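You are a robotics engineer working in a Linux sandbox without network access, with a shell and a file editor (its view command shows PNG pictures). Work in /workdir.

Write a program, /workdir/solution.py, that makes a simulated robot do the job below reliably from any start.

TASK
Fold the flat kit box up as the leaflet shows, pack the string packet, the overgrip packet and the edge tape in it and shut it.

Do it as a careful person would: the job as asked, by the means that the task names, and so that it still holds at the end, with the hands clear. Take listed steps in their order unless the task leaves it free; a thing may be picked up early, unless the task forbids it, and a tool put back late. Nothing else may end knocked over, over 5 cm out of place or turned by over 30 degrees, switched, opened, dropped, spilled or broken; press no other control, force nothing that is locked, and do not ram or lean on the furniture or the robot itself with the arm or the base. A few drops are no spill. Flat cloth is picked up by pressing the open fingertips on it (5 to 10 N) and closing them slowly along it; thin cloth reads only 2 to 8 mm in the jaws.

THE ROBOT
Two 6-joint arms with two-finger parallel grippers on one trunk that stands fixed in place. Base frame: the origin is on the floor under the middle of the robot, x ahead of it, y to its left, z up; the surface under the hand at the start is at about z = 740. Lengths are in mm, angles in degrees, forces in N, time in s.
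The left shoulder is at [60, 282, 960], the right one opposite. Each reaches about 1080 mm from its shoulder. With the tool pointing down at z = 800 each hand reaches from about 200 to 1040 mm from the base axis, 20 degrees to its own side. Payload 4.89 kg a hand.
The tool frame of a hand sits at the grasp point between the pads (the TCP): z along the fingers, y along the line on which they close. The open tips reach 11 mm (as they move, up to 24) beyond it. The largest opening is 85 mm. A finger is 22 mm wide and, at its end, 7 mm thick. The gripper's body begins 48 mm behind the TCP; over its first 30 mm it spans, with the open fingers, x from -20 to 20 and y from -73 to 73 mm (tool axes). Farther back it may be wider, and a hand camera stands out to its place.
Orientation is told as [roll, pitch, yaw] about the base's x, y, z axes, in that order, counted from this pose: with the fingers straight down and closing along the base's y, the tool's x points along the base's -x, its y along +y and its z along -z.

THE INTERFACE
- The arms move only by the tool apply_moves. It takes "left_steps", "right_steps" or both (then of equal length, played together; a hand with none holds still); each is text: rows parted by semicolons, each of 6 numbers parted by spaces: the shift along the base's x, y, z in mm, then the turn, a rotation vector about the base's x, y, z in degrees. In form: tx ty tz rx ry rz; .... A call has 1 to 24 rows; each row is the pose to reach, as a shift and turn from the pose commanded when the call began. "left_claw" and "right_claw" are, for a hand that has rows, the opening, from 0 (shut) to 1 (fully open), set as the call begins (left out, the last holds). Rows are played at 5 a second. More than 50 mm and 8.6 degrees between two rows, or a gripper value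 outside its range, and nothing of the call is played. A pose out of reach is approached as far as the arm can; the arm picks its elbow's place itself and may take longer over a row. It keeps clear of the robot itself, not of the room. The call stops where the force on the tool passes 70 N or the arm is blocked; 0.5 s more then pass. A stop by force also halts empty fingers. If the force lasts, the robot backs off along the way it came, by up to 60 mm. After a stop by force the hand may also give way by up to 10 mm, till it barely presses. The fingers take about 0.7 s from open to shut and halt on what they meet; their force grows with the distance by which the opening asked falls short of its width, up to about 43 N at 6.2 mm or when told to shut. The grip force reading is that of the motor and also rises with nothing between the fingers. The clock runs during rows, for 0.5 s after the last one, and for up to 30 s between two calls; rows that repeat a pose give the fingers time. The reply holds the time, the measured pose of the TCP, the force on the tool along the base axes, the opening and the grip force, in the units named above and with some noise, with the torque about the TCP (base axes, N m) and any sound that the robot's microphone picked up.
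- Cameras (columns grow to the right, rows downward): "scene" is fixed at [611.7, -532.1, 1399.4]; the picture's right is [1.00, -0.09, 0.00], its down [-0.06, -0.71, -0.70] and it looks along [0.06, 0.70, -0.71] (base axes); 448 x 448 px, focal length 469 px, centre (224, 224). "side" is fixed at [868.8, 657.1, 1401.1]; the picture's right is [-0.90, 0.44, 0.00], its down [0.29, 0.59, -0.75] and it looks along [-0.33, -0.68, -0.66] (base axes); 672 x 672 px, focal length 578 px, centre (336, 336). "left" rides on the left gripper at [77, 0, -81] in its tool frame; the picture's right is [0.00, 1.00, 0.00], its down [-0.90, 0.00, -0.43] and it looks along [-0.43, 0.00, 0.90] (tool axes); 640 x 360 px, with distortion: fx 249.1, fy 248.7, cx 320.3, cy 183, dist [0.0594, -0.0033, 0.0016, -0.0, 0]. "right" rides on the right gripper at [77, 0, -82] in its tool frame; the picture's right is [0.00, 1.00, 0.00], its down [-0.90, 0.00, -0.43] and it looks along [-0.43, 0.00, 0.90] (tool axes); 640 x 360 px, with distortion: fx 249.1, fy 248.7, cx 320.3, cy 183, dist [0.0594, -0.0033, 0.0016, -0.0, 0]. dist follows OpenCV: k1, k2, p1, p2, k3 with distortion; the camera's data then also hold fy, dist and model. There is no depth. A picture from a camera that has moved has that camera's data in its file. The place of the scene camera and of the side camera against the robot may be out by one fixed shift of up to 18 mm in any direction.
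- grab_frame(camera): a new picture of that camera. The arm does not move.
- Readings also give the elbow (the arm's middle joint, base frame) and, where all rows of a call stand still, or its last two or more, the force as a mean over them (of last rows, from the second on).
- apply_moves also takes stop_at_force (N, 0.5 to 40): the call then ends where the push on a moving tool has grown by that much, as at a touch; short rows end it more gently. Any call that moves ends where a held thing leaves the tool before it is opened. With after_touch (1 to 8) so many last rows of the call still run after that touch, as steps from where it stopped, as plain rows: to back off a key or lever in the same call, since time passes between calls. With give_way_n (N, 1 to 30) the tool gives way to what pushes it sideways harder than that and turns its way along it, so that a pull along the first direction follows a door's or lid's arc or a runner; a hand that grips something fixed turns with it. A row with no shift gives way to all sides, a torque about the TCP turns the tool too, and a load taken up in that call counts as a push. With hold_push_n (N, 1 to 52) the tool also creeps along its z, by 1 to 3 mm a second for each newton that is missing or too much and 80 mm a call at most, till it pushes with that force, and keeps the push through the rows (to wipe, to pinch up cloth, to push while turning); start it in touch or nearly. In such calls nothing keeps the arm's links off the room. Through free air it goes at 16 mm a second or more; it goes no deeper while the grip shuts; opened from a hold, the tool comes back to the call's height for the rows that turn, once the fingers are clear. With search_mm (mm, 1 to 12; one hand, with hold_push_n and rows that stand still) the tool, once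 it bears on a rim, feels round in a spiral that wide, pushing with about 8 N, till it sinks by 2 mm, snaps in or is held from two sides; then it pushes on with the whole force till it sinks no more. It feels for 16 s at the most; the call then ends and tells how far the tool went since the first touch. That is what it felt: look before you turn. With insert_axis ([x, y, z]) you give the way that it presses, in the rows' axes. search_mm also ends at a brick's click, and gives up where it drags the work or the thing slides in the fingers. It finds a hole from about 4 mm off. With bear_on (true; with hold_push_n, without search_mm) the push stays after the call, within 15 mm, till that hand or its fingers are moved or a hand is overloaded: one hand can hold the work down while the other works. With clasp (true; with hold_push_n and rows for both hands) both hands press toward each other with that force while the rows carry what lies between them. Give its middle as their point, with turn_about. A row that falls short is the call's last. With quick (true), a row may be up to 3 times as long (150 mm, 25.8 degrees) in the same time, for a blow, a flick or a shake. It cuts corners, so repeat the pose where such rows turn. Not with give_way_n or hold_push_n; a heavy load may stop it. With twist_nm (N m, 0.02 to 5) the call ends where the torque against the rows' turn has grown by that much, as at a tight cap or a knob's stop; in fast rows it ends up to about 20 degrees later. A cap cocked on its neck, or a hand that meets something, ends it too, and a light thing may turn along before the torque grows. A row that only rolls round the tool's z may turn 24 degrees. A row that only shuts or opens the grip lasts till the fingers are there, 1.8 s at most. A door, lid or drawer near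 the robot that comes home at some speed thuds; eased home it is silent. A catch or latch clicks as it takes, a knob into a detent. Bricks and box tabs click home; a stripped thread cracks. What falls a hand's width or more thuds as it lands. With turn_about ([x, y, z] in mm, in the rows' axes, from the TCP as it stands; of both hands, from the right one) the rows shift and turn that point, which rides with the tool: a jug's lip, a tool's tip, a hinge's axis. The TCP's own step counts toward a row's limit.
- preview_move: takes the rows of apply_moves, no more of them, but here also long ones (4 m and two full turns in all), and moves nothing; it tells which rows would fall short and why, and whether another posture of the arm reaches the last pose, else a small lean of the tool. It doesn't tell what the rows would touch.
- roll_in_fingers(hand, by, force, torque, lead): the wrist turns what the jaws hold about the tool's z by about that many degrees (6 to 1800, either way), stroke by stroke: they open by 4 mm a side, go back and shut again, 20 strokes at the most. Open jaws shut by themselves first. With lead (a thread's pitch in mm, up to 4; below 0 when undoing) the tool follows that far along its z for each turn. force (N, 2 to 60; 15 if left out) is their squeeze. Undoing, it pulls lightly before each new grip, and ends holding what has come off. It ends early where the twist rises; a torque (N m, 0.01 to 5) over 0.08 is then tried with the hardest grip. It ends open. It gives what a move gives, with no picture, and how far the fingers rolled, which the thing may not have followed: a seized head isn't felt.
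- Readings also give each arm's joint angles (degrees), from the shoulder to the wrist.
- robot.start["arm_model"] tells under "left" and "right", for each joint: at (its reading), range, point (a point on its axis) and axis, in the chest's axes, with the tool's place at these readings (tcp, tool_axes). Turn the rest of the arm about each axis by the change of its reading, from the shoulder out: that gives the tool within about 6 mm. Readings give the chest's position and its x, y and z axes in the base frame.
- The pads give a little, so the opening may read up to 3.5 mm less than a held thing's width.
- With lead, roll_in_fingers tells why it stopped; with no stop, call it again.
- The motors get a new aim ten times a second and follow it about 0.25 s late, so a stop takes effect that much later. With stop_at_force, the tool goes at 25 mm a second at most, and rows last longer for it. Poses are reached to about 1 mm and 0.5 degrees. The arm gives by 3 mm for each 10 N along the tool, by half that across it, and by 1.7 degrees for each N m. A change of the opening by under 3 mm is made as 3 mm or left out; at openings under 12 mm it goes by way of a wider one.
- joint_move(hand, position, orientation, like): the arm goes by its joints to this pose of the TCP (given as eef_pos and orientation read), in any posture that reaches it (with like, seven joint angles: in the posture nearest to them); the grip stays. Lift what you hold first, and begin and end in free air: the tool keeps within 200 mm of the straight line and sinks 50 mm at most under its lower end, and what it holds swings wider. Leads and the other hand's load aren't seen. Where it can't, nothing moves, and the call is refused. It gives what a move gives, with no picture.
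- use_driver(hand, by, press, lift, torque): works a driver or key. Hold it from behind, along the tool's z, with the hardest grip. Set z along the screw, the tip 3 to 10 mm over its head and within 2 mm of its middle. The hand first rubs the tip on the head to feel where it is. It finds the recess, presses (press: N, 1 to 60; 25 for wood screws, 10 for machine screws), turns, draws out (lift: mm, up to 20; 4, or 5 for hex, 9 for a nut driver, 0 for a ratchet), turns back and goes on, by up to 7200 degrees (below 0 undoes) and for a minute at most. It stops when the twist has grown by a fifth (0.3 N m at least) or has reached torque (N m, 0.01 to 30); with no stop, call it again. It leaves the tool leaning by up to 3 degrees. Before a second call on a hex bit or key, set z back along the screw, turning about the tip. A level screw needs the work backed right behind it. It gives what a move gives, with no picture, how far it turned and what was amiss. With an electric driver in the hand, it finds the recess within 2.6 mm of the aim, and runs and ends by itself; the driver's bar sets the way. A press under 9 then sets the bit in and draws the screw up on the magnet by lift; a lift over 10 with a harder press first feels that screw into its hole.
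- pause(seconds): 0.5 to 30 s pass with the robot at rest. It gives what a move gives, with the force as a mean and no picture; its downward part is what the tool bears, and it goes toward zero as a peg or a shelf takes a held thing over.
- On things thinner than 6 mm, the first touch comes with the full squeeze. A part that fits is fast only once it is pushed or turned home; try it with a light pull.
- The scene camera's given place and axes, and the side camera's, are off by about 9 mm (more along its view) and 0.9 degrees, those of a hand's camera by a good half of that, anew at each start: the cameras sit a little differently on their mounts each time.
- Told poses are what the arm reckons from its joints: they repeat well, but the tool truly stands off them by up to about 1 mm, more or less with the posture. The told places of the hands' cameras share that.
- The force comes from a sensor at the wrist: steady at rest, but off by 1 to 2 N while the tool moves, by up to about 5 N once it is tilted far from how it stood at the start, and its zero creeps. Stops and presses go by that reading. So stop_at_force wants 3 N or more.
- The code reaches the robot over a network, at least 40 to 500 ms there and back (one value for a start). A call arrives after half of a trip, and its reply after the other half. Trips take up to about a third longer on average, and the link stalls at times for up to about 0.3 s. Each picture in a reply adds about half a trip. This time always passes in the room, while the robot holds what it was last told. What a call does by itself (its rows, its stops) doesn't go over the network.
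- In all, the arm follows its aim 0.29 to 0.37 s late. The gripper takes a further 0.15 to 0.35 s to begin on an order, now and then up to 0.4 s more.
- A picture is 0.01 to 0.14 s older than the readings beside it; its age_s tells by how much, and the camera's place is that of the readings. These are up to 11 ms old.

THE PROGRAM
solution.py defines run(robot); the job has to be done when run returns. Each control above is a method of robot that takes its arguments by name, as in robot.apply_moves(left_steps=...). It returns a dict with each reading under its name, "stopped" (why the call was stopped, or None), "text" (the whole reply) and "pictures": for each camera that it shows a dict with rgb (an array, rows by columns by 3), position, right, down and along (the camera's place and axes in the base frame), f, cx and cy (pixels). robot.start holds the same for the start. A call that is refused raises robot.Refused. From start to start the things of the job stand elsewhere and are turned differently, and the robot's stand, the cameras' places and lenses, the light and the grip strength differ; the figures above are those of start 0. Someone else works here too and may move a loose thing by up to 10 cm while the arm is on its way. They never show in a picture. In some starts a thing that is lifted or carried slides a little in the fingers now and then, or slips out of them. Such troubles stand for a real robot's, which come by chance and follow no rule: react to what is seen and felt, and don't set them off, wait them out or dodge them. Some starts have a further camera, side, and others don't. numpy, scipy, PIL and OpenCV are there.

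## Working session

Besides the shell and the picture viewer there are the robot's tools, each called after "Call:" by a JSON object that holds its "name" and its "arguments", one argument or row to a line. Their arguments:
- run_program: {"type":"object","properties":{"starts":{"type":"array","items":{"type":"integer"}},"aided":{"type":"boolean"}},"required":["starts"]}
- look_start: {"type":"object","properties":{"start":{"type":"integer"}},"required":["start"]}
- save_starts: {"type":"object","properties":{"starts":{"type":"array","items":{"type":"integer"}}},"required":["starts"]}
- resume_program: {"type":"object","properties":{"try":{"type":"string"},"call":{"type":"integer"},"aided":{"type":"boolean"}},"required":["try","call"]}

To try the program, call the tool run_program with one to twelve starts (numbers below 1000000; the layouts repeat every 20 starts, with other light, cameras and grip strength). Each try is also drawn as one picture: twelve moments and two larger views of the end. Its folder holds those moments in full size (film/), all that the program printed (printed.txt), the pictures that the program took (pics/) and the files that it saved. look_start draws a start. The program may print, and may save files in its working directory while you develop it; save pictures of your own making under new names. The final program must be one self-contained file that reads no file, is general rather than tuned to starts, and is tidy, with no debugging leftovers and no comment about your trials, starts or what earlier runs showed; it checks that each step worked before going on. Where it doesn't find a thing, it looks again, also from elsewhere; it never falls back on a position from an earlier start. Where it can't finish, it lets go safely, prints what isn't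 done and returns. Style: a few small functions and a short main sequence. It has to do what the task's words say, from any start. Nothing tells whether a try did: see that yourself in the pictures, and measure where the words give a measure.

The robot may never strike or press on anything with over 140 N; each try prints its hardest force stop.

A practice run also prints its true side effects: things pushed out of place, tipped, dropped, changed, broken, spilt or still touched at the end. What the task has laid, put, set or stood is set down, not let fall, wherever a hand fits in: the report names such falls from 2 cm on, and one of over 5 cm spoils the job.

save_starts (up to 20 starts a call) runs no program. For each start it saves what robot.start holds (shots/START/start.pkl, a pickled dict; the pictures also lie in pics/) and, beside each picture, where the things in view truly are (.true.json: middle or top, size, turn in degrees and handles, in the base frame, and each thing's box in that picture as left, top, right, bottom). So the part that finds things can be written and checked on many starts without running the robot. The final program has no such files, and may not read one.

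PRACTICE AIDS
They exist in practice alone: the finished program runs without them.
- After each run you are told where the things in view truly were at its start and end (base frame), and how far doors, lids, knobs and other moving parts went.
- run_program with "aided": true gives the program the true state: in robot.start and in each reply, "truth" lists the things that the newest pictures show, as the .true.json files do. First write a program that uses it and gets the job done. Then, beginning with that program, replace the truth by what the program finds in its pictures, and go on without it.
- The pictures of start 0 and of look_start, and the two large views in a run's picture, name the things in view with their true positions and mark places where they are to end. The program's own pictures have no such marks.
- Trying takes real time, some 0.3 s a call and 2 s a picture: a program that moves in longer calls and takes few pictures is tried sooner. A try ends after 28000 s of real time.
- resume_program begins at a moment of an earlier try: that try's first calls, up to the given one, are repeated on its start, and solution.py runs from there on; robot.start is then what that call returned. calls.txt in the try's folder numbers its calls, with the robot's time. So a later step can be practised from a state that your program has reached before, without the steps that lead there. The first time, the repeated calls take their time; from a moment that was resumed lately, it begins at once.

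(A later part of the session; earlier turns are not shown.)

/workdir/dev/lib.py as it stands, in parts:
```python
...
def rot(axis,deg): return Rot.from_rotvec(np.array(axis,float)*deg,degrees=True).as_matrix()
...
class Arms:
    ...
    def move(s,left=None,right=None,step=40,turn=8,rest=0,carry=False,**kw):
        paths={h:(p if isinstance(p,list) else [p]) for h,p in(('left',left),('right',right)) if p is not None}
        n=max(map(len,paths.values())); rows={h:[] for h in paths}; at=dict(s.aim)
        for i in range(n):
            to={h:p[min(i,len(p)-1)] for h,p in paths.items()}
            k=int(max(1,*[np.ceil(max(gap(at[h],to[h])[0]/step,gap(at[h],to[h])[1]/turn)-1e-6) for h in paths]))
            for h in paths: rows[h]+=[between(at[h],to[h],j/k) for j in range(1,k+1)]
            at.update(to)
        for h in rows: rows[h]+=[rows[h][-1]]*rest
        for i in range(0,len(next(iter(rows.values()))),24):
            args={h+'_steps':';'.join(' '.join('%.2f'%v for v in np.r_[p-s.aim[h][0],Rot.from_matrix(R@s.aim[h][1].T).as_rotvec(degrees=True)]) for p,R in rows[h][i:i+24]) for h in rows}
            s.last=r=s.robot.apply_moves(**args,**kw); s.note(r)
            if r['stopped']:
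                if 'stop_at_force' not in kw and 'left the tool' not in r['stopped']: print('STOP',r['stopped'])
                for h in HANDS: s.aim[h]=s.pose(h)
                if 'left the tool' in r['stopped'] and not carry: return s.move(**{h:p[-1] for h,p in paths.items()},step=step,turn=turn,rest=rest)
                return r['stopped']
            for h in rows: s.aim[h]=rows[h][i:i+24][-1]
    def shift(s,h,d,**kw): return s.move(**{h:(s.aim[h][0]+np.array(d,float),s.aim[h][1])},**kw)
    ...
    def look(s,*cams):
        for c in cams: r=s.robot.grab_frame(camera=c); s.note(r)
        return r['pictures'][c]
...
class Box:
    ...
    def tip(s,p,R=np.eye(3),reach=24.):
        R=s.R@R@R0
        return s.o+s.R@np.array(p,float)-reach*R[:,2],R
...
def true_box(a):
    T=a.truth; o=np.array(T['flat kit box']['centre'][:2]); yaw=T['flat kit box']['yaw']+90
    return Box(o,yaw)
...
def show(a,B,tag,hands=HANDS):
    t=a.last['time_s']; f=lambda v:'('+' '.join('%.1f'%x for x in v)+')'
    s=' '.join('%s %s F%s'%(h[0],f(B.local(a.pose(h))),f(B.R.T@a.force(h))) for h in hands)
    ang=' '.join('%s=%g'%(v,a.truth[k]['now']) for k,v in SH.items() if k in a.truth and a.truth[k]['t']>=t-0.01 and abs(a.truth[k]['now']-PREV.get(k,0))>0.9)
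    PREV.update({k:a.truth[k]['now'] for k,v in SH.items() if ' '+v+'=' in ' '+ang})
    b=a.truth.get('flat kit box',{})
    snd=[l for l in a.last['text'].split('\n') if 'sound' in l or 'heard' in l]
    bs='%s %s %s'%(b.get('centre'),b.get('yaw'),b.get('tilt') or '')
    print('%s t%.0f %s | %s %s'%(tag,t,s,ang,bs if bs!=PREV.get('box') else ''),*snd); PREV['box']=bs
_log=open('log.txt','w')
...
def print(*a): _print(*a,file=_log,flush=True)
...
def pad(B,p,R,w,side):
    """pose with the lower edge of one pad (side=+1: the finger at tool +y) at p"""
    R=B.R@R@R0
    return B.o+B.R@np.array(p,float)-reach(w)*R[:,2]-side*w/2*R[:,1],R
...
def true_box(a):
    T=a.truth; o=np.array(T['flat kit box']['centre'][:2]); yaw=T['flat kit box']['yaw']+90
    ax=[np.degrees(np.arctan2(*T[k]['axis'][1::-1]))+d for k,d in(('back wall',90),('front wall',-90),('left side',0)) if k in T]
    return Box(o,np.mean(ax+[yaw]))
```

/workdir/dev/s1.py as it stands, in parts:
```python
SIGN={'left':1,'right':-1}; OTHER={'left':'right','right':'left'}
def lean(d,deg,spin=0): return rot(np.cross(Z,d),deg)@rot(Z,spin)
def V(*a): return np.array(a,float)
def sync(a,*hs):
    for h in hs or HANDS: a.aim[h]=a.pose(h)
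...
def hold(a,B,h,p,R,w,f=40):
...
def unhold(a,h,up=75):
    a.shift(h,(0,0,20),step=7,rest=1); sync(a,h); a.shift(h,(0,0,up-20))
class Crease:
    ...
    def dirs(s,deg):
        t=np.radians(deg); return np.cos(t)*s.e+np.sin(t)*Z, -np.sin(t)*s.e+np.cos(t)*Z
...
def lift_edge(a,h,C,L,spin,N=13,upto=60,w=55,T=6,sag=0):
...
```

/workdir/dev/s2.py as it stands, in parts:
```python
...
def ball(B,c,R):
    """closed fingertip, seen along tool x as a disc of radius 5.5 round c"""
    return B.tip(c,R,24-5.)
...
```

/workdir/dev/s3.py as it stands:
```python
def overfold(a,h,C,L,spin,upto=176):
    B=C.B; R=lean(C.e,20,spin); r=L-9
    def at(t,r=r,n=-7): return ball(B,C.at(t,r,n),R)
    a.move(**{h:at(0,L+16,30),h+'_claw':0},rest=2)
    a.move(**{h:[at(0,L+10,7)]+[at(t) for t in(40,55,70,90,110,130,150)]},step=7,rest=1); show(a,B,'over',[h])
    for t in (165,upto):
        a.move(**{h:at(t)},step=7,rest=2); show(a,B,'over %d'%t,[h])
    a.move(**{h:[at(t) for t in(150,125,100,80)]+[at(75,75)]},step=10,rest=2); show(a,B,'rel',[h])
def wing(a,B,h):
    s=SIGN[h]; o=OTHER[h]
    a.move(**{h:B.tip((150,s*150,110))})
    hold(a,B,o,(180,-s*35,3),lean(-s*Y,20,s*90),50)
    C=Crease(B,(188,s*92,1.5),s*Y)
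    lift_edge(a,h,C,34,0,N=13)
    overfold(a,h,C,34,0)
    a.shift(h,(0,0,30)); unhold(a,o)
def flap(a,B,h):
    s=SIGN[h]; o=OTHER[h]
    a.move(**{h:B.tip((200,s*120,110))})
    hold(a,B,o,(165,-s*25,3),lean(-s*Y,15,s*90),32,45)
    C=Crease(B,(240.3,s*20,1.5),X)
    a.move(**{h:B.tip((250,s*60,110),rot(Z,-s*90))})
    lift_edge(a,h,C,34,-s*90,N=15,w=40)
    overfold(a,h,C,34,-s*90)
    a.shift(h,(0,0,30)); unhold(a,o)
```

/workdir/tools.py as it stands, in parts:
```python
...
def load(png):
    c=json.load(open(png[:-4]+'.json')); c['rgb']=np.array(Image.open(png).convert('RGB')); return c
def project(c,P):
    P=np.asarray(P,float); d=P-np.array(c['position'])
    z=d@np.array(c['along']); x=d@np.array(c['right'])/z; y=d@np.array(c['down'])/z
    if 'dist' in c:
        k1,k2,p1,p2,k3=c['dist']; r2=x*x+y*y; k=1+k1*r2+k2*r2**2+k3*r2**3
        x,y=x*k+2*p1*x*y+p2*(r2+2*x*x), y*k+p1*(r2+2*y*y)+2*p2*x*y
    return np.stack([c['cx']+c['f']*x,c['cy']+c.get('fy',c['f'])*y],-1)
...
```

Call:
{"name": "resume_program", "arguments": {
  "try": "runs/019_start0",
  "call": 217,
  "aided": true
}}

```text
start 0: the program ran to its end; ended at 522 s after 19 calls; force stops 0; side effects: none; picture: runs/020_start0/film.png
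truly, at the start (base frame, mm): flat kit box middle [560.0, 107.0, 741.0], turned -99.0 degrees; string packet middle [609.0, 364.0, 748.0], turned -127.0 degrees; flat kit box inside top [562.0, 107.0, 743.0], turned -99.0 degrees; overgrip packet middle [600.0, -195.0, 749.0], turned -121.0 degrees; edge tape middle [686.0, -179.0, 749.0], turned -91.0 degrees; flat kit box left side middle [580.0, 224.0, 741.0], turned to 0.0 degrees (shut 90.0, open 0.0); flat kit box left back ear middle [669.0, 209.0, 741.0], turned to 0.0 degrees (shut 90.0, open 0.0); flat kit box left front ear middle [488.0, 239.0, 741.0], turned to -0.0 degrees (shut 90.0, open 0.0); flat kit box left lid wing middle [755.0, 185.0, 741.0], turned to 0.0 degrees (shut 90.0, open 0.0); flat kit box back wall middle [650.0, 92.0, 741.0], turned to -0.0 degrees (shut 90.0, open 0.0); flat kit box front wall middle [471.0, 122.0, 741.0], turned to -0.0 degrees (shut 90.0, open 0.0); flat kit box wall top middle [446.0, 126.0, 741.0], turned to -0.0 degrees (shut 90.0, open 0.0); flat kit box right side middle [541.0, -9.0, 741.0], turned to 0.0 degrees (shut 90.0, open 0.0); flat kit box lid middle [734.0, 78.0, 741.0], turned to 0.0 degrees (shut 90.0, open 0.0); flat kit box right back ear middle [630.0, -24.0, 741.0], turned to 0.0 degrees (shut 90.0, open 0.0); flat kit box inner wall middle [422.0, 130.0, 741.0], turned to 0.0 degrees (shut 90.0, open 0.0)
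truly, at the end (base frame, mm): flat kit box middle [558.0, 103.0, 742.0], turned -104.0 degrees; string packet middle [609.0, 364.0, 748.0], turned -127.0 degrees; flat kit box inside top [560.0, 103.0, 743.0], turned -104.0 degrees; overgrip packet middle [600.0, -195.0, 749.0], turned -121.0 degrees; edge tape middle [686.0, -179.0, 749.0], turned -91.0 degrees; flat kit box lid middle [729.0, 62.0, 742.0], turned to 0.1 degrees (shut 90.0, open 0.0); flat kit box right lid wing middle [711.0, -28.0, 758.0], turned to 91.4 degrees (shut 90.0, open 0.0); flat kit box back wall middle [646.0, 82.0, 742.0], turned to -0.1 degrees (shut 90.0, open 0.0); flat kit box lid flap middle [807.0, 43.0, 748.0], turned to 23.9 degrees (shut 90.0, open 0.0); flat kit box right back ear middle [605.0, 18.0, 763.0], turned to 89.2 degrees (shut 90.0, open 0.0); flat kit box left lid wing middle [754.0, 151.0, 758.0], turned to 90.6 degrees (shut 90.0, open 0.0); flat kit box left back ear middle [640.0, 158.0, 763.0], turned to 87.6 degrees (shut 90.0, open 0.0); flat kit box right side middle [535.0, 9.0, 763.0], turned to 89.0 degrees (shut 90.0, open 0.0); box leaflet middle [1011.0, 136.0, 873.0], turned -83.0 degrees; flat kit box left side middle [581.0, 198.0, 763.0], turned to 89.0 degrees (shut 90.0, open 0.0); flat kit box wall top middle [494.0, 119.0, 785.0], turned to 89.0 degrees (shut 90.0, open 0.0)
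truly, parts that move: flat kit box left side turns from 90 (shut) to 0 (open) degrees: 0 at the start, 0 to 89.1 on the way, 89 at the end; flat kit box left back ear turns from 90 (shut) to 0 (open) degrees: 0 at the start, 0 to 87.8 on the way, 87.6 at the end; flat kit box left front ear turns from 90 (shut) to 0 (open) degrees: -0 at the start, -0 to 92.6 on the way, 89.5 at the end; flat kit box left lid wing turns from 90 (shut) to 0 (open) degrees: 0 at the start, 0 to 167.6 on the way, 90.6 at the end; flat kit box back wall turns from 90 (shut) to 0 (open) degrees: -0 at the start, -0.4 to 0.2 on the way, -0.1 at the end; flat kit box front wall turns from 90 (shut) to 0 (open) degrees: -0 at the start, -0.1 to 90.6 on the way, 89.3 at the end; flat kit box wall top turns from 90 (shut) to 0 (open) degrees: -0 at the start, -0 to 90.3 on the way, 89 at the end; flat kit box right side turns from 90 (shut) to 0 (open) degrees: 0 at the start, 0 to 89.1 on the way, 89 at the end
```

```bash
cd /workdir; ./lg; tail -3 runs/020_start0/calls.txt
```

```text
runs/020_start0
[559. 104. 740.] -13.559499268908935
start t495 l (275.3 18.6 26.7) F(-0.5 1.0 0.9) r (165.3 -25.8 4.0) F(-4.5 -1.7 44.8) | LS=89 RS=89 LBE=87.6 RBE=89.3 IW=89.9 LW=90.6 RW=91.4 FL=23.9 [559.0, 104.0, 742.0] -104.0 
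go t496 l (274.1 18.4 24.0) F(-0.1 1.0 0.3) r (165.3 -25.8 4.0) F(-5.2 -2.4 45.9) |  
go t498 l (268.3 18.3 24.7) F(0.1 0.8 -0.1) r (165.4 -25.8 4.0) F(-4.9 -2.1 45.5) |  
go t499 l (264.3 18.9 25.6) F(0.6 0.1 -0.1) r (165.4 -25.8 4.0) F(-4.8 -2.2 45.8) |  
go t500 l (261.4 18.1 27.7) F(0.0 0.8 -0.5) r (165.4 -25.8 4.0) F(-4.9 -2.2 45.5) |  
go t502 l (253.1 19.2 31.6) F(-0.1 0.8 0.0) r (165.4 -25.8 4.0) F(-4.6 -2.0 45.5) |  
go t503 l (250.3 18.2 35.9) F(0.1 0.8 -0.3) r (165.4 -25.8 4.0) F(-4.8 -2.1 45.7) |  
go t505 l (244.9 18.5 40.4) F(0.1 0.2 0.0) r (165.5 -25.8 4.0) F(-4.9 -2.0 45.6) |  
go t506 l (237.1 19.1 44.7) F(-0.1 0.3 -0.1) r (165.6 -25.8 4.0) F(-5.0 -2.2 45.7) |  
go t508 l (223.8 18.4 44.6) F(-0.5 0.6 -0.6) r (165.6 -25.8 4.0) F(-4.5 -2.0 45.5) |  
go t509 l (211.6 18.2 37.5) F(0.2 0.6 -0.1) r (165.6 -25.8 4.0) F(-4.5 -2.2 45.7) | WT=89.1 
go t511 l (207.8 18.9 32.4) F(0.3 0.6 -0.2) r (165.6 -25.8 4.0) F(-4.5 -2.0 45.4) |  
go t512 l (205.2 19.3 26.9) F(-0.2 0.5 0.5) r (165.6 -25.8 4.0) F(-4.4 -2.1 45.3) |  
rel t516 l (256.1 18.7 89.8) F(-0.5 0.5 -0.4) |  
234 520.3 s apply_moves
235 521.5 s apply_moves
236 521.8 s grab_frame
```

```bash
cd /workdir
python - <<'E'
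import pickle,json,glob,numpy as np
s=pickle.load(open('shots/0/start.pkl','rb'))
print(s.keys()); print(json.dumps(s['arm_model'],default=lambda x:np.asarray(x).tolist())[:2600])
for i in range(20):
    T={}
    for f in glob.glob(f'shots/{i}/pics/*.true.json'):
        for t in json.load(open(f))['things']: T[t['name']]=t
    b=T['flat kit box']; s=pickle.load(open(f'shots/{i}/start.pkl','rb'))
    print(i,b['centre'][:2],b['yaw']+90,[T.get(k,{}).get('centre',[0,0])[:2] for k in('string packet','overgrip packet','edge tape','box leaflet')],s['chest position'],s['left_eef_pos'],s['right_eef_pos'])
E
```

```text
dict_keys(['stopped', 'text', 'time_s', 'left_eef_pos', 'left_orientation', 'left_ft_force', 'left_ft_torque', 'left_width', 'left_finger_force', 'left_joint angles', 'left_elbow', 'right_eef_pos', 'right_orientation', 'right_ft_force', 'right_ft_torque', 'right_width', 'right_finger_force', 'right_joint angles', 'right_elbow', 'chest position', 'chest axes', 'pictures', 'arm_model'])
{"left": {"at": [-0.01, 11.4, 0.0, 97.83, 109.18, 89.98, -0.02], "range": [[-170.0, 170.0], [-95.0, 112.0], [0.0, 0.0], [2.0, 164.0], [-66.0, 273.0], [-170.0, 170.0], [-175.0, 175.0]], "point": [[60.0, 420.0, 0.0], [60.0, 282.0, 0.0], [60.0, 282.0, 0.0], [144.0, 413.0, 416.6], [514.2, 413.0, 287.5], [514.2, 286.0, 287.5], [614.1, 286.0, 187.4]], "axis": [[0.0, 0.0, -1.0], [-0.0001, 1.0, 0.0], [0.0, 0.0, 0.0], [-0.0001, 1.0, 0.0], [0.0001, -1.0, 0.0], [1.0, 0.0001, -0.001], [0.001, 0.0003, 1.0]], "slides": [false, false, false, false, false, false, false], "tcp": [613.9, 286.0, 45.3], "tool_axes": [[-1.0, 0.0002, 0.001], [0.0002, 1.0, -0.0003], [-0.001, -0.0003, -1.0]]}, "right": {"at": [13.56, 5.17, 0.0, 97.38, 102.53, 90.01, 13.56], "range": [[-170.0, 170.0], [-95.0, 112.0], [0.0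, 0.0], [2.0, 164.0], [-66.0, 273.0], [-170.0, 170.0], [-175.0, 175.0]], "point": [[60.0, -420.0, 0.0], [27.6, -285.8, 0.0], [27.6, -285.8, 0.0], [95.6, -404.2, 423.3], [467.6, -314.5, 338.1], [437.8, -191.0, 338.1], [535.0, -167.6, 238.0]], "axis": [[0.0, 0.0, 1.0], [-0.2345, 0.9721, 0.0], [0.0, 0.0, 0.0], [-0.2345, 0.9721, 0.0], [0.2345, -0.9721, 0.0], [-0.9721, -0.2345, 0.0004], [-0.0003, -0.0003, -1.0]], "slides": [false, false, false, false, false, false, false], "tcp": [534.9, -167.6, 96.0], "tool_axes": [[-1.0, -0.0001, 0.0003], [-0.0001, 1.0, -0.0003], [-0.0003, -0.0003, -1.0]]}}
0 [560.0, 107.0] -9.0 [[609.0, 364.0], [600.0, -195.0], [686.0, -179.0], [0, 0]] [-0.0, 0.1, 960.0] [613.9, 285.7, 1005.4] [534.9, -167.7, 1055.9]
1 [503.0, 5.0] -14.0 [[542.0, 299.0], [537.0, -293.0], [664.0, -252.0], [0, 0]] [0.2, 0.2, 959.9] [594.2, 191.1, 1040.0] [709.1, -309.6, 978.6]
2 [549.0, 42.0] -11.0 [[505.0, 298.0], [500.0, -230.0], [667.0, -241.0], [0, 0]] [0.1, 0.1, 960.0] [514.4, 221.5, 1005.0] [507.9, -237.1, 1019.2]
3 [561.0, 51.0] 20.0 [[593.0, 306.0], [566.0, -244.0], [727.0, -230.0], [0, 0]] [-0.0, 0.1, 960.0] [522.9, 201.2, 1008.1] [710.2, -361.3, 1030.7]
4 [487.0, 47.0] -29.0 [[521.0, 335.0], [478.0, -220.0], [587.0, -222.0], [0, 0]] [-0.0, -0.1, 960.0] [619.0, 222.7, 1042.0] [527.6, -190.2, 1050.7]
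5 [592.0, 7.0] 14.0 [[650.0, 298.0], [587.0, -254.0], [732.0, -263.0], [0, 0]] [0.1, 0.0, 960.1] [574.4, 163.5, 989.5] [619.3, -275.9, 994.6]
6 [579.0, -44.0] 34.0 [[603.0, 250.0], [587.0, -313.0], [724.0, -345.0], [0, 0]] [0.0, 0.0, 959.9] [685.4, 192.3, 980.2] [589.5, -400.8, 1039.9]
7 [460.0, 48.0] -19.0 [[474.0, 284.0], [442.0, -224.0], [584.0, -211.0], [0, 0]] [-0.1, -0.0, 959.9] [583.7, 197.0, 1063.9] [645.8, -314.1, 1061.0]
8 [584.0, 48.0] -32.0 [[619.0, 302.0], [558.0, -191.0], [669.0, -249.0], [0, 0]] [-0.1, 0.2, 959.9] [629.6, 344.6, 1057.7] [646.9, -223.0, 1062.3]
9 [551.0, -51.0] 4.0 [[547.0, 185.0], [522.0, -322.0], [616.0, -291.0], [0, 0]] [0.0, -0.1, 960.1] [553.2, 86.8, 1069.4] [579.7, -459.5, 1031.8]
10 [470.0, -58.0] -26.0 [[453.0, 223.0], [489.0, -340.0], [587.0, -335.0], [903.0, -54.0]] [0.0, 0.1, 959.8] [665.2, 188.8, 1009.8] [612.8, -488.5, 1039.2]
11 [608.0, 103.0] -5.0 [[606.0, 339.0], [657.0, -172.0], [764.0, -174.0], [0, 0]] [-0.0, -0.1, 959.9] [646.2, 300.4, 1036.3] [524.6, -196.8, 1078.4]
12 [488.0, -50.0] 0.0 [[500.0, 248.0], [473.0, -309.0], [589.0, -309.0], [0, 0]] [0.1, -0.0, 960.0] [555.3, 78.2, 1018.8] [560.2, -364.2, 1022.9]
13 [635.0, 53.0] 0.0 [[612.0, 304.0], [596.0, -231.0], [757.0, -199.0], [0, 0]] [0.2, 0.2, 960.0] [622.2, 285.5, 999.8] [643.4, -297.0, 1060.7]
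14 [485.0, -4.0] -2.0 [[487.0, 270.0], [456.0, -251.0], [598.0, -251.0], [0, 0]] [0.1, 0.0, 960.1] [676.0, 283.7, 1022.1] [602.5, -405.1, 981.1]
15 [451.0, -58.0] -11.0 [[497.0, 189.0], [494.0, -321.0], [605.0, -290.0], [922.0, -11.0]] [0.1, -0.1, 960.0] [688.3, 188.2, 997.2] [587.3, -403.1, 1062.0]
16 [593.0, -102.0] 6.0 [[615.0, 138.0], [608.0, -394.0], [705.0, -364.0], [0, 0]] [0.1, 0.2, 959.9] [557.8, 53.4, 1070.8] [585.6, -546.0, 1025.7]
17 [555.0, 56.0] -19.0 [[584.0, 281.0], [587.0, -232.0], [696.0, -241.0], [0, 0]] [0.0, 0.0, 960.3] [582.9, 183.5, 1018.3] [600.4, -341.2, 1022.6]
18 [536.0, -53.0] -14.0 [[521.0, 191.0], [511.0, -334.0], [670.0, -311.0], [937.0, -62.0]] [0.0, -0.1, 959.9] [641.4, 82.9, 988.2] [525.1, -412.7, 1058.1]
19 [549.0, -3.0] 27.0 [[566.0, 267.0], [508.0, -289.0], [669.0, -258.0], [0, 0]] [-0.1, -0.1, 959.9] [591.7, 152.2, 1009.9] [602.8, -270.6, 1073.7]
```

```bash
cd /workdir; grep -n grab runs/019_start0/calls.txt | tail -5
python - <<'E'
s=open('dev/s3.py').read()
s=s.replace("def overfold(a,h,C,L,spin,upto=176):\n    B=C.B; R=lean(C.e,20,spin)","def overfold(a,h,C,L,spin,upto=176,tilt=20):\n    B=C.B; R=lean(C.e,tilt,spin)")
s=s[:s.index('def flap')]+'''def flap(a,B,h):
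    s=SIGN[h]; o=OTHER[h]; spin=-s*90; L=34
    a.move(**{h:B.tip((200,s*120,110))})
    hold(a,B,o,(165,-s*25,3),lean(-s*Y,15,s*90),32,45)
    C=Crease(B,(240.3,s*40,1.5),X)
    a.move(**{h:B.tip((240,s*70,110),rot(Z,spin))})
    lift_edge(a,h,C,L,spin,N=15,w=60,T=5,upto=95)
    R=rot(Z,spin)
    def at(t,r=25,n=-7): return ball(B,C.at(t,r,n),R)
    a.move(**{h:at(0,34,50),h+'_claw':0},rest=2); show(a,B,'above',[h])
    for p in [at(0,34,12),at(60),at(75),at(90),at(120),at(150),at(165),at(180)]:
        a.move(**{h:p},step=7,rest=1); show(a,B,'go',[h])
    a.move(**{h:[at(t) for t in(150,125,100,80)]+[at(75,75)]},step=10,rest=2); show(a,B,'rel',[h])
    a.shift(h,(0,0,30)); unhold(a,o)
'''
open('dev/s3.py','w').write(s)
s=open('dev/lib.py').read()
s=s.replace("            if r['stopped']:\n","            pre=r['text'].split('time_s')[0].strip()\n            if pre and not r['stopped']: print('NOTE',pre[:200])\n            if 'heard' in r['text']: print('HEARD',r['time_s'],r['text'].split('heard')[1][:40].split(chr(10))[0])\n            if r['stopped']:\n")
s=s.replace("    snd=[l for l in a.last['text'].split('\\n') if 'sound' in l or 'heard' in l]\n","    snd=[]\n")
open('dev/lib.py','w').write(s)
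E
cat > dev/e5.py <<'E'
def run(robot):
    a=Arms(robot); a.look('side'); B=true_box(a); print(B.o,B.yaw)
    flap(a,B,'left'); a.look('side')
E
./mk s1 s2 s3 e5
```

```text
126:126 296.2 s grab_frame
147:147 337.4 s grab_frame
173:173 393.9 s grab_frame
199:199 451.6 s grab_frame
226:226 512.1 s grab_frame
```

Call:
{"name": "resume_program", "arguments": {
  "try": "runs/019_start0",
  "call": 198,
  "aided": true
}}

```text
start 0: the program crashed; ended at 493 s after 18 calls; force stops 0; side effects: kit box lid is still touched; picture: runs/021_start0/film.png
truly, at the start (base frame, mm): flat kit box middle [560.0, 107.0, 741.0], turned -99.0 degrees; string packet middle [609.0, 364.0, 748.0], turned -127.0 degrees; flat kit box inside top [562.0, 107.0, 743.0], turned -99.0 degrees; overgrip packet middle [600.0, -195.0, 749.0], turned -121.0 degrees; edge tape middle [686.0, -179.0, 749.0], turned -91.0 degrees; flat kit box left side middle [580.0, 224.0, 741.0], turned to 0.0 degrees (shut 90.0, open 0.0); flat kit box left back ear middle [669.0, 209.0, 741.0], turned to 0.0 degrees (shut 90.0, open 0.0); flat kit box left front ear middle [488.0, 239.0, 741.0], turned to -0.0 degrees (shut 90.0, open 0.0); flat kit box left lid wing middle [755.0, 185.0, 741.0], turned to 0.0 degrees (shut 90.0, open 0.0); flat kit box back wall middle [650.0, 92.0, 741.0], turned to -0.0 degrees (shut 90.0, open 0.0); flat kit box front wall middle [471.0, 122.0, 741.0], turned to -0.0 degrees (shut 90.0, open 0.0); flat kit box wall top middle [446.0, 126.0, 741.0], turned to -0.0 degrees (shut 90.0, open 0.0); flat kit box right side middle [541.0, -9.0, 741.0], turned to 0.0 degrees (shut 90.0, open 0.0); flat kit box lid middle [734.0, 78.0, 741.0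], turned to 0.0 degrees (shut 90.0, open 0.0); flat kit box right back ear middle [630.0, -24.0, 741.0], turned to 0.0 degrees (shut 90.0, open 0.0); flat kit box inner wall middle [422.0, 130.0, 741.0], turned to 0.0 degrees (shut 90.0, open 0.0)
truly, at the end (base frame, mm): flat kit box middle [559.0, 104.0, 742.0], turned -103.0 degrees; string packet middle [609.0, 364.0, 748.0], turned -127.0 degrees; flat kit box inside top [560.0, 103.0, 743.0], turned -103.0 degrees; overgrip packet middle [600.0, -195.0, 749.0], turned -121.0 degrees; edge tape middle [686.0, -179.0, 749.0], turned -91.0 degrees; flat kit box lid middle [730.0, 63.0, 741.0], turned to 0.2 degrees (shut 90.0, open 0.0); flat kit box right lid wing middle [711.0, -27.0, 757.0], turned to 91.4 degrees (shut 90.0, open 0.0); flat kit box left lid wing middle [754.0, 151.0, 757.0], turned to 90.6 degrees (shut 90.0, open 0.0); flat kit box lid flap middle [808.0, 44.0, 748.0], turned to 21.7 degrees (shut 90.0, open 0.0); flat kit box back wall middle [647.0, 83.0, 741.0], turned to -0.3 degrees (shut 90.0, open 0.0); flat kit box right back ear middle [606.0, 18.0, 763.0], turned to 89.3 degrees (shut 90.0, open 0.0); flat kit box left back ear middle [640.0, 159.0, 763.0], turned to 87.6 degrees (shut 90.0, open 0.0); flat kit box right side middle [536.0, 9.0, 763.0], turned to 89.0 degrees (shut 90.0, open 0.0); flat kit box left side middle [581.0, 198.0, 763.0], turned to 89.0 degrees (shut 90.0, open 0.0); flat kit box inner wall middle [498.0, 118.0, 764.0], turned to 89.9 degrees (shut 90.0, open 0.0); flat kit box wall top middle [494.0, 119.0, 785.0], turned to 89.1 degrees (shut 90.0, open 0.0)
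truly, parts that move: flat kit box left side turns from 90 (shut) to 0 (open) degrees: 0 at the start, 0 to 89.1 on the way, 89 at the end; flat kit box left back ear turns from 90 (shut) to 0 (open) degrees: 0 at the start, 0 to 87.8 on the way, 87.6 at the end; flat kit box left front ear turns from 90 (shut) to 0 (open) degrees: -0 at the start, -0 to 92.6 on the way, 89.5 at the end; flat kit box left lid wing turns from 90 (shut) to 0 (open) degrees: 0 at the start, 0 to 167.6 on the way, 90.6 at the end; flat kit box back wall turns from 90 (shut) to 0 (open) degrees: -0 at the start, -0.4 to 0.2 on the way, -0.3 at the end; flat kit box front wall turns from 90 (shut) to 0 (open) degrees: -0 at the start, -0.1 to 90.6 on the way, 89.3 at the end; flat kit box wall top turns from 90 (shut) to 0 (open) degrees: -0 at the start, -0 to 90.3 on the way, 89.1 at the end; flat kit box right side turns from 90 (shut) to 0 (open) degrees: 0 at the start, 0 to 89.1 on the way, 89 at the end
Traceback (most recent call last):
  File "solution.py", line 239, in run
    flap(a,B,'left'); a.look('side')
    ~~~~^^^^^^^^^^^^
  File "solution.py", line 229, in flap
    lift_edge(a,h,C,L,spin,N=15,w=60,T=5,upto=95)
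    ~~~~~~~~~^^^^^^^^^^^^^^^^^^^^^^^^^^^^^^^^^^^^
  File "solution.py", line 132, in lift_edge
    if F@er<3: raise Exception('slipped')
               ^^^^^^^^^^^^^^^^^^^^^^^^^^
Exception: slipped
```

```bash
cd /workdir; ./lg; tail -3 runs/021_start0/calls.txt
```

```text
runs/021_start0
[559. 104. 740.] -13.931450876676905
edge r 28.7 meas 32.1 z -0.3 t485 l (242.4 40.8 -3.1) F(13.4 -0.6 0.0) | LS=89 RS=89 LBE=87.6 RBE=89.3 IW=89.9 LW=90.6 RW=91.4 FL=1.5 [559.0, 104.0, 742.0] -104.0 
lift 95 Fr 1.8 Ft -27.1 t493 l (219.7 42.9 16.7) F(27.0 1.1 5.1) | WT=89.1 FL=21.7 [559.0, 104.0, 742.0] -103.0 
Traceback (most recent call last):
  File "solution.py", line 239, in run
    flap(a,B,'left'); a.look('side')
    ~~~~^^^^^^^^^^^^
  File "solution.py", line 229, in flap
    lift_edge(a,h,C,L,spin,N=15,w=60,T=5,upto=95)
    ~~~~~~~~~^^^^^^^^^^^^^^^^^^^^^^^^^^^^^^^^^^^^
  File "solution.py", line 132, in lift_edge
    if F@er<3: raise Exception('slipped')
               ^^^^^^^^^^^^^^^^^^^^^^^^^^
Exception: slipped
214 487.1 s apply_moves
215 489.5 s apply_moves
216 492.8 s apply_moves
```

```bash
cd /workdir; cat > hand.py <<'E'
import numpy as np
def boxes(w):
    """hand as boxes (lo,hi) in tool frame, origin TCP, z along fingers"""
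    r=float(np.interp(w,[0,10,20,35,50,65,75,85],[24,24.2,24,22.9,20.7,17.5,14.6,10.9])); B=[]
    for s in (1,-1):
        def y(a,b): return sorted((s*a,s*b))
        for (x,ya,yb,z0,z1) in ((11,w/2,w/2+7,r-38,r),(14,w/2,w/2+22,r-46,r-38),(14,max(0,w/2-5),min(75,w/2+41),r-62,r-46),(16,0,63+w/8.5,-85,r-62)):
            lo,hi=y(ya,yb); B.append(((-x,lo,z0),(x,hi,z1)))
    B+= [((-20,-42,-78),(20,42,-48)),((-38,-38,-140),(38,38,-78)),((-44,-44,-200),(44,44,-140))]
    B+= [((60,-22,-112),(100,22,-72)),((38,-8,-125),(70,8,-105))]
    B+= [((-66,-24,-140),(-38,24,-80))]
    return B
E
python - <<'E'
from tools import *
import pickle, hand, itertools
from scipy.spatial.transform import Rotation as Rot
out=[]
for i,cam in((0,'side'),(13,'side'),(5,'scene'),(9,'side')):
    s=pickle.load(open(f'shots/{i}/start.pkl','rb')); c=s['pictures'][cam]
    h='left' if cam=='side' else 'right'
    p=np.array(s[h+'_eef_pos']); R=Rot.from_euler('xyz',s[h+'_orientation'],degrees=True).as_matrix()@np.diag([-1.,1,-1])
    k=3; m=project(c,p-R[:,2]*80); x0,y0=int(m[0]-100),int(m[1]-110)
    im=np.array(Image.fromarray(c['rgb']).crop((x0,y0,x0+200,y0+220)).resize((600,660),Image.LANCZOS)); im=np.clip(255*(im/255.)**0.6,0,255).astype('uint8'); raw=im.copy()
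    for lo,hi in hand.boxes(85)[8:]:
        P=np.array(list(itertools.product(*zip(lo,hi)))); q=((project(c,p+P@R.T)-[x0,y0])*k).astype(int)
        for a in range(8):
            for b in (1,2,4):
                if not a&b: cv2.line(im,tuple(map(int,q[a])),tuple(map(int,q[a|b])),(0,255,0),1,cv2.LINE_AA)
    out.append(im)
Image.fromarray(np.vstack([np.hstack(out[:2]),np.hstack(out[2:])])).save('pics/t.png')
E
```

```text
(no output)
```

View /workdir/pics/t.png

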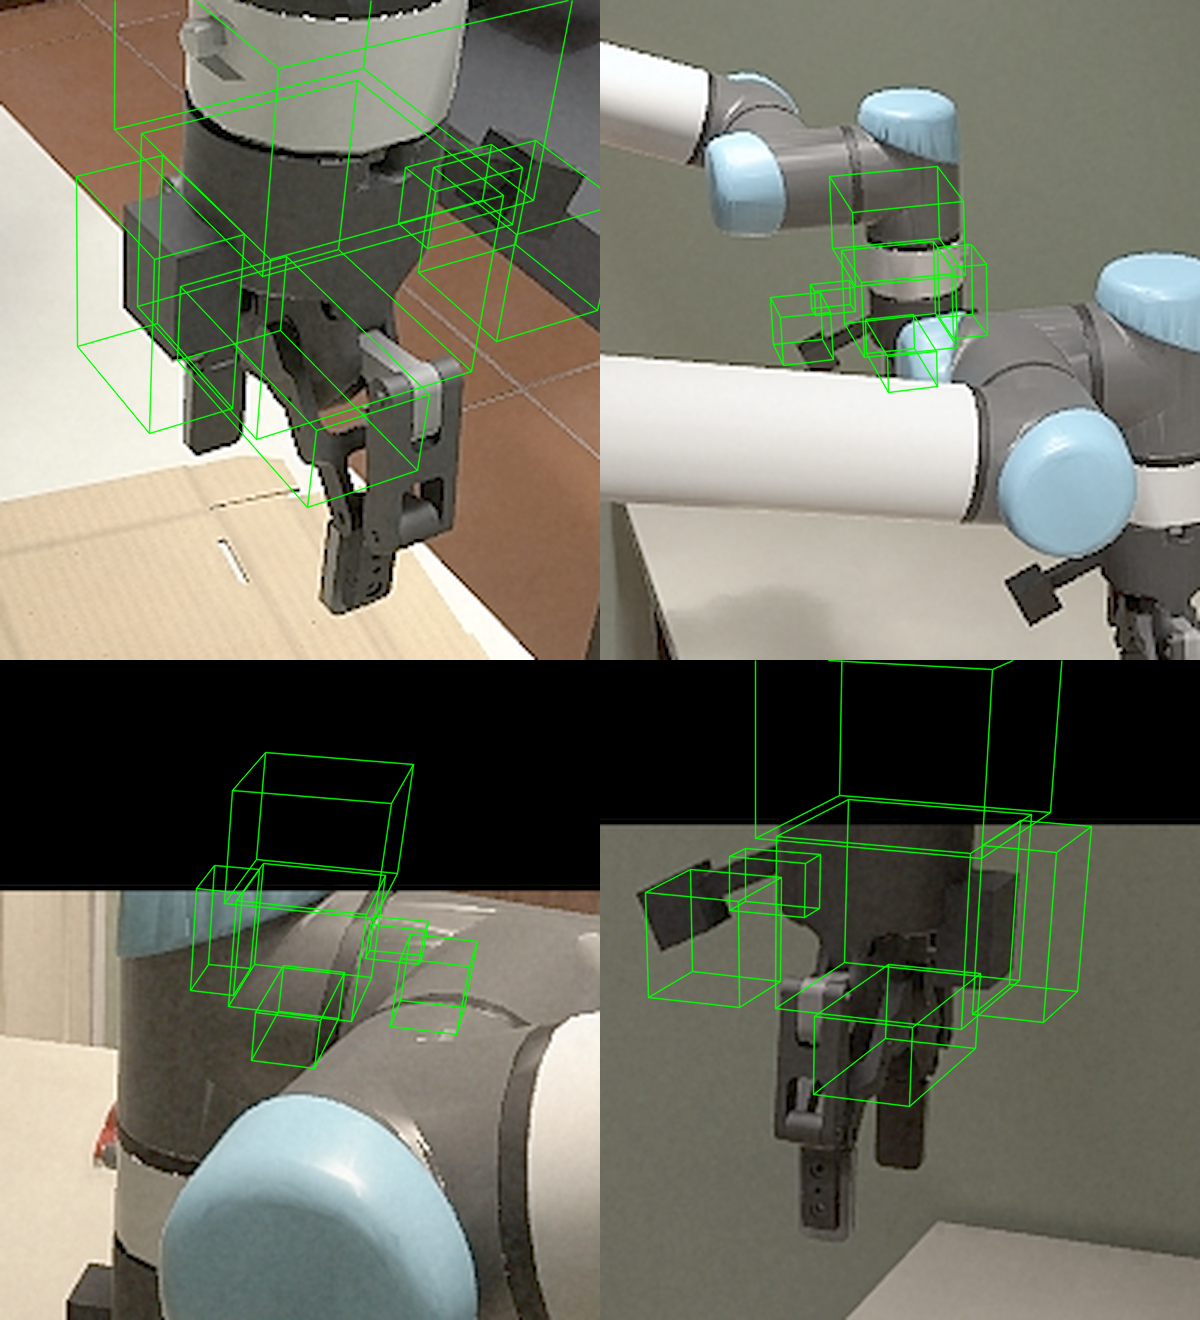

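```bash
cd /workdir
sed -i 's/B+= \[((60,-22,-112),(100,22,-72))/B+= [((70,-14,-115),(102,14,-78))/; s/B+= \[((-66,-24,-140),(-38,24,-80))\]/B+= [((-60,-17,-120),(-36,17,-76))]/' hand.py
cat > dev/s4.py <<'E'
class Pad:
    """one pad of an open hand at a crease, facing the crease"""
    def __init__(s,a,h,C,spin,w,T): s.a,s.h,s.C,s.spin,s.w,s.T=a,h,C,spin,w,T
    def pose(s,p): return s.C.pad(p,s.T,s.spin,s.w)
    def go(s,*ps,**kw): return s.a.move(**{s.h:[s.pose(p) for p in ps]},**kw)
    def where(s): return s.C.B.R.T@(s.a.pose(s.h)[0]-s.pose(V(0,0,0))[0])
    def force(s): return s.C.B.R.T@s.a.force(s.h)
def prise(P,L,N,upto):
    a,h,C=P.a,P.h,P.C; B=C.B
    P.go(C.at(0,L+5,70),**{h+'_claw':P.w/85},rest=1); sync(a,h)
    P.go(C.at(0,L+5,4),step=20,rest=2); sync(a,h); F0=P.force()
    n=-2.5
    for i in range(4):
        P.go(C.at(0,L+5,n),step=3,rest=2); F=P.force()-F0
        if F[2]>3: break
        n-=max(0.5,(4.5-F[2])/3)
    show(a,B,'table n %.1f'%n,[h])
    r=L-N/4
    for i in range(6):
        P.go(C.at(0,r,n),step=2.5,rest=2); F=P.force()-F0
        if F@C.e>N-2: break
        r-=min(3,(N-F@C.e)/3)
    show(a,B,'edge r %.1f meas %.1f z %.1f'%(r,(P.where()-C.p)@C.e,P.where()[2]),[h])
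    for t0,t1 in ((0,upto*.4),(upto*.4,upto)):
        P.go(*[C.at(t,r,n) for t in np.linspace(t0,t1,6)[1:]],rest=2)
        F=P.force()-F0; er,et=C.dirs(t1); r+=np.clip((F@er-N)*0.3,-2,1.5)
        show(a,B,'lift %d Fr %.1f Ft %.1f'%(t1,F@er,F@et),[h])
    P.go(C.at(upto,L+5,n),C.at(upto/2,L+7),step=5,rest=1); sync(a,h); show(a,B,'let go',[h])
def swing(P,L,to,aside=V(0,0,0),drop=8):
    a,h,C=P.a,P.h,P.C; B=C.B
    def at(t):
        if t<90: return C.at(t,L-np.interp(t,[45,80],[2.5,0]),-1.5)-drop*Z+aside
        return C.at(t,L-drop+np.interp(t,[90,180],[0,2]),-1.5)+aside
    t0=np.degrees(np.arcsin((drop+1)/L))
    P.go(C.at(0,L+6,10)+aside,C.at(0,L+6,-0.5)+aside,at(t0),step=10,rest=1); show(a,B,'under',[h])
    for ts in ((25,35,45),(55,65,78,90),(105,120,135),(150,(150+to)/2,to)):
        P.go(*[at(t) for t in ts],step=7,rest=2); show(a,B,'swing %d'%ts[-1],[h])
    P.go(*[at(t) for t in np.linspace(to,70,7)[1:]],C.at(70,L+45)+aside,step=10,rest=1); sync(a,h); show(a,B,'rel',[h])
def flap(a,B,h):
    s=SIGN[h]; o=OTHER[h]; spin=-s*90; L=34
    a.move(**{h:B.tip((200,s*120,110))})
    hold(a,B,o,(160,-s*30,3),lean(-s*Y,24,s*90),50,45)
    a.move(**{h:B.tip((240,s*70,110),rot(Z,spin))})
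    P=Pad(a,h,Crease(B,(240.3,s*12,1.5),X),spin,65,4.5)
    prise(P,L,16,45); swing(P,L,184,s*40*Y)
    a.shift(h,(0,0,30)); unhold(a,o)
def back(t1,phi,r,n=0,v=0):
    def d(t): return V(np.cos(np.radians(t)),0,np.sin(np.radians(t)))
    return V(69,v,1.5)+43.2*d(t1)+r*d(t1+phi)+n*d(t1+phi-90)
def lid_up(a,B,h):
    s=SIGN[h]; o=OTHER[h]; spin=-s*90; L=172.8
    hold(a,B,o,(-73,-s*55,45),lean(-X,15,0),0,30)
    C=Crease(B,(69,s*0,1.5),X); P=Pad(a,h,C,spin,65,4.5)
    prise(P,L,7,30)
    P.go(C.at(0,L+6,14),step=10,rest=1); show(a,B,'under',[h])
    for t in (15,30,45,60,75,90):
        P.go(C.at(t,L-3,-1.5)-18*Z,step=12,rest=1); show(a,B,'raise %d'%t,[h])
    return P
def lid_shut(a,B,h,P):
    s=SIGN[h]
    for t1,phi in ((90,15),(90,30),(88,45),(86,58),(85,68),(85,76),(85,82),(87,85),(89,88),(90,91)):
        P.go(back(t1,phi,110,1.5,s*min(50,phi*1.5)),step=8,rest=1); show(a,B,'shut %d %d'%(t1,phi),[h])
        if phi in(45,76,91): a.look('side')
        if np.linalg.norm(a.force(h))>25: break
    for z in (3,3,5,15,40):
        a.shift(h,(0,0,z),step=5,rest=2); show(a,B,'off',[h])
    a.look('side')
E
cat > dev/e5.py <<'E'
def run(robot):
    a=Arms(robot); a.look('side'); B=true_box(a); print(B.o,B.yaw)
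    flap(a,B,'left'); a.look('side'); B=true_box(a)
    P=lid_up(a,B,'left'); a.look('side'); lid_shut(a,B,'left',P)
E
./mk s1 s2 s4 e5
```

```text
(no output)
```

Call:
{"name": "resume_program", "arguments": {
  "try": "runs/019_start0",
  "call": 198,
  "aided": true
}}

```text
start 0: the program ran to its end; ended at 591 s after 71 calls; force stops 0; side effects: kit box roll is still touched; picture: runs/022_start0/film.png
truly, at the start (base frame, mm): flat kit box middle [560.0, 107.0, 741.0], turned -99.0 degrees; string packet middle [609.0, 364.0, 748.0], turned -127.0 degrees; flat kit box inside top [562.0, 107.0, 743.0], turned -99.0 degrees; overgrip packet middle [600.0, -195.0, 749.0], turned -121.0 degrees; edge tape middle [686.0, -179.0, 749.0], turned -91.0 degrees; flat kit box left side middle [580.0, 224.0, 741.0], turned to 0.0 degrees (shut 90.0, open 0.0); flat kit box left back ear middle [669.0, 209.0, 741.0], turned to 0.0 degrees (shut 90.0, open 0.0); flat kit box left front ear middle [488.0, 239.0, 741.0], turned to -0.0 degrees (shut 90.0, open 0.0); flat kit box left lid wing middle [755.0, 185.0, 741.0], turned to 0.0 degrees (shut 90.0, open 0.0); flat kit box back wall middle [650.0, 92.0, 741.0], turned to -0.0 degrees (shut 90.0, open 0.0); flat kit box front wall middle [471.0, 122.0, 741.0], turned to -0.0 degrees (shut 90.0, open 0.0); flat kit box wall top middle [446.0, 126.0, 741.0], turned to -0.0 degrees (shut 90.0, open 0.0); flat kit box right side middle [541.0, -9.0, 741.0], turned to 0.0 degrees (shut 90.0, open 0.0); flat kit box lid middle [734.0, 78.0, 741.0], turned to 0.0 degrees (shut 90.0, open 0.0); flat kit box right back ear middle [630.0, -24.0, 741.0], turned to 0.0 degrees (shut 90.0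, open 0.0); flat kit box inner wall middle [422.0, 130.0, 741.0], turned to 0.0 degrees (shut 90.0, open 0.0)
truly, at the end (base frame, mm): flat kit box middle [559.0, 105.0, 742.0], turned -103.0 degrees; string packet middle [609.0, 364.0, 748.0], turned -127.0 degrees; flat kit box inside top [561.0, 105.0, 743.0], turned -103.0 degrees; overgrip packet middle [600.0, -195.0, 749.0], turned -121.0 degrees; edge tape middle [686.0, -179.0, 749.0], turned -91.0 degrees; flat kit box wall top middle [495.0, 121.0, 785.0], turned to 89.0 degrees (shut 90.0, open 0.0); flat kit box front wall middle [492.0, 121.0, 763.0], turned to 89.6 degrees (shut 90.0, open 0.0); flat kit box inner wall middle [499.0, 120.0, 763.0], turned to 90.1 degrees (shut 90.0, open 0.0); flat kit box right side middle [537.0, 11.0, 763.0], turned to 89.1 degrees (shut 90.0, open 0.0); flat kit box left side middle [582.0, 200.0, 763.0], turned to 89.1 degrees (shut 90.0, open 0.0); flat kit box right back ear middle [607.0, 20.0, 764.0], turned to 89.2 degrees (shut 90.0, open 0.0); flat kit box left back ear middle [641.0, 160.0, 764.0], turned to 87.5 degrees (shut 90.0, open 0.0); flat kit box back wall middle [648.0, 84.0, 742.0], turned to 0.1 degrees (shut 90.0, open 0.0); flat kit box right lid wing middle [712.0, -25.0, 759.0], turned to 91.3 degrees (shut 90.0, open 0.0); flat kit box lid middle [731.0, 64.0, 743.0], turned to 0.7 degrees (shut 90.0, open 0.0); flat kit box left lid wing middle [755.0, 153.0, 759.0], turned to 90.5 degrees (shut 90.0, open 0.0)
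truly, parts that move: flat kit box left side turns from 90 (shut) to 0 (open) degrees: 0 at the start, 0 to 89.1 on the way, 89.1 at the end; flat kit box left back ear turns from 90 (shut) to 0 (open) degrees: 0 at the start, 0 to 87.6 on the way, 87.5 at the end; flat kit box left front ear turns from 90 (shut) to 0 (open) degrees: -0 at the start, -0 to -0 on the way, -0 at the end; flat kit box left lid wing turns from 90 (shut) to 0 (open) degrees: 0 at the start, 0 to 90.6 on the way, 90.5 at the end; flat kit box back wall turns from 90 (shut) to 0 (open) degrees: -0 at the start, -0.3 to 16 on the way, 0.1 at the end; flat kit box front wall turns from 90 (shut) to 0 (open) degrees: -0 at the start, -0 to 90.4 on the way, 89.6 at the end; flat kit box wall top turns from 90 (shut) to 0 (open) degrees: -0 at the start, -0 to 89.2 on the way, 89 at the end; flat kit box right side turns from 90 (shut) to 0 (open) degrees: 0 at the start, 0 to 89.1 on the way, 89.1 at the end
```

```bash
cd /workdir; ./lg; ./crop 022 'pics/*side.png' 160 220 500 520 400 4
```

```text
runs/022_start0
[559. 104. 740.] -13.931450876676905
table n -4.7 t481 l (246.9 11.8 -4.8) F(0.2 1.2 4.5) | LS=89 RS=89 LBE=87.6 RBE=89.3 IW=89.9 LW=90.6 RW=91.4 [559.0, 104.0, 742.0] -104.0 
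edge r 27.6 meas 32.5 z -0.7 t485 l (240.1 12.0 -4.6) F(15.1 -0.9 0.5) |  
lift 18 Fr 13.2 Ft -6.6 t487 l (239.1 12.0 2.3) F(14.5 -0.5 -1.9) | FL=13 
lift 45 Fr 9.2 Ft -7.0 t490 l (233.0 11.9 15.2) F(11.3 -0.3 1.8) | FL=36.5 
let go t492 l (245.1 11.4 14.1) F(-0.0 0.6 0.0) | FL=14 
under t495 l (239.5 52.2 -3.4) F(3.1 0.6 0.3) |  
swing 45 t497 l (232.7 52.4 10.4) F(6.4 0.3 -1.7) | FL=40 
swing 90 t499 l (210.4 52.3 23.8) F(4.5 -1.1 0.1) | FL=84.3 
swing 135 t502 l (191.0 52.3 19.5) F(2.7 -0.4 3.4) | WT=89.1 FL=124.1 
swing 184 t504 l (181.0 52.1 0.2) F(0.7 0.5 6.3) | FL=172 
rel t508 l (234.2 52.7 71.8) F(0.0 0.4 -1.1) | FL=92 
table n -3.3 t534 l (214.9 0.1 -4.9) F(-0.7 1.1 3.3) | FW=89.6 
edge r 168.4 meas 171.0 z -1.0 t539 l (207.3 0.0 -4.9) F(5.7 1.0 2.8) |  
lift 12 Fr 5.9 Ft -0.9 t541 l (203.1 0.3 29.1) F(5.9 1.2 0.2) | BW=6 LID=6.8 [559.0, 105.0, 742.0] -104.0 
lift 30 Fr 3.3 Ft -1.8 t543 l (185.2 0.4 78.6) F(3.7 0.7 0.0) | BW=16 LID=15.1 [559.0, 105.0, 743.0] -104.0 1
let go t547 l (210.3 0.2 43.9) F(-0.2 0.0 0.0) | BW=0 LID=-0.2 [559.0, 105.0, 742.0] -104.0 
under t549 l (214.9 0.1 11.2) F(-0.3 0.2 -0.4) |  
raise 15 t550 l (200.6 -0.3 21.7) F(1.7 1.0 -0.2) | LID=1.2 FL=105.7 
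raise 30 t552 l (183.3 -0.1 62.9) F(0.3 0.3 -0.6) | FL=92 
raise 45 t554 l (157.0 0.1 98.0) F(0.2 0.1 -0.4) |  
raise 60 t556 l (122.1 -0.1 126.0) F(0.3 0.8 -0.8) |  
raise 75 t558 l (81.5 -0.2 143.0) F(-0.0 0.6 -0.3) |  
raise 90 t560 l (37.2 -0.3 149.1) F(0.1 0.0 -0.4) |  
shut 90 15 t563 l (8.3 22.2 147.8) F(0.6 0.0 0.0) |  
shut 90 30 t565 l (-18.5 44.6 137.1) F(0.1 0.2 -0.3) |  
shut 88 45 t567 l (-36.7 49.7 122.0) F(0.1 0.2 0.0) |  
shut 86 58 t570 l (-49.5 50.0 105.9) F(0.1 0.8 0.3) |  
shut 85 68 t572 l (-57.9 49.6 91.5) F(0.1 0.3 0.0) |  [559.0, 105.0, 742.0] -103.0 
shut 85 76 t573 l (-64.4 49.4 77.8) F(-0.4 0.0 0.2) |  
shut 85 82 t575 l (-67.9 50.0 66.6) F(0.8 -0.0 0.0) |  
shut 87 85 t577 l (-70.4 49.3 57.5) F(0.7 0.7 -0.5) |  
shut 89 88 t578 l (-73.3 49.7 47.8) F(-0.7 0.9 0.1) |  
shut 90 91 t580 l (-74.3 49.1 39.9) F(0.2 0.8 -0.1) |  
off t582 l (-74.7 49.1 43.1) F(0.2 0.0 -0.5) |  
off t583 l (-74.1 49.8 46.1) F(0.2 0.1 -0.9) |  
off t585 l (-74.6 49.6 50.5) F(0.0 0.2 -1.0) |  
off t587 l (-74.3 49.3 65.7) F(0.1 0.7 -0.6) |  
off t590 l (-74.8 49.3 106.0) F(-0.4 0.5 -0.7) |  
['247_side.png', '277_side.png', '302_side.png', '306_side.png', '310_side.png', '315_side.png', '322_side.png']
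```

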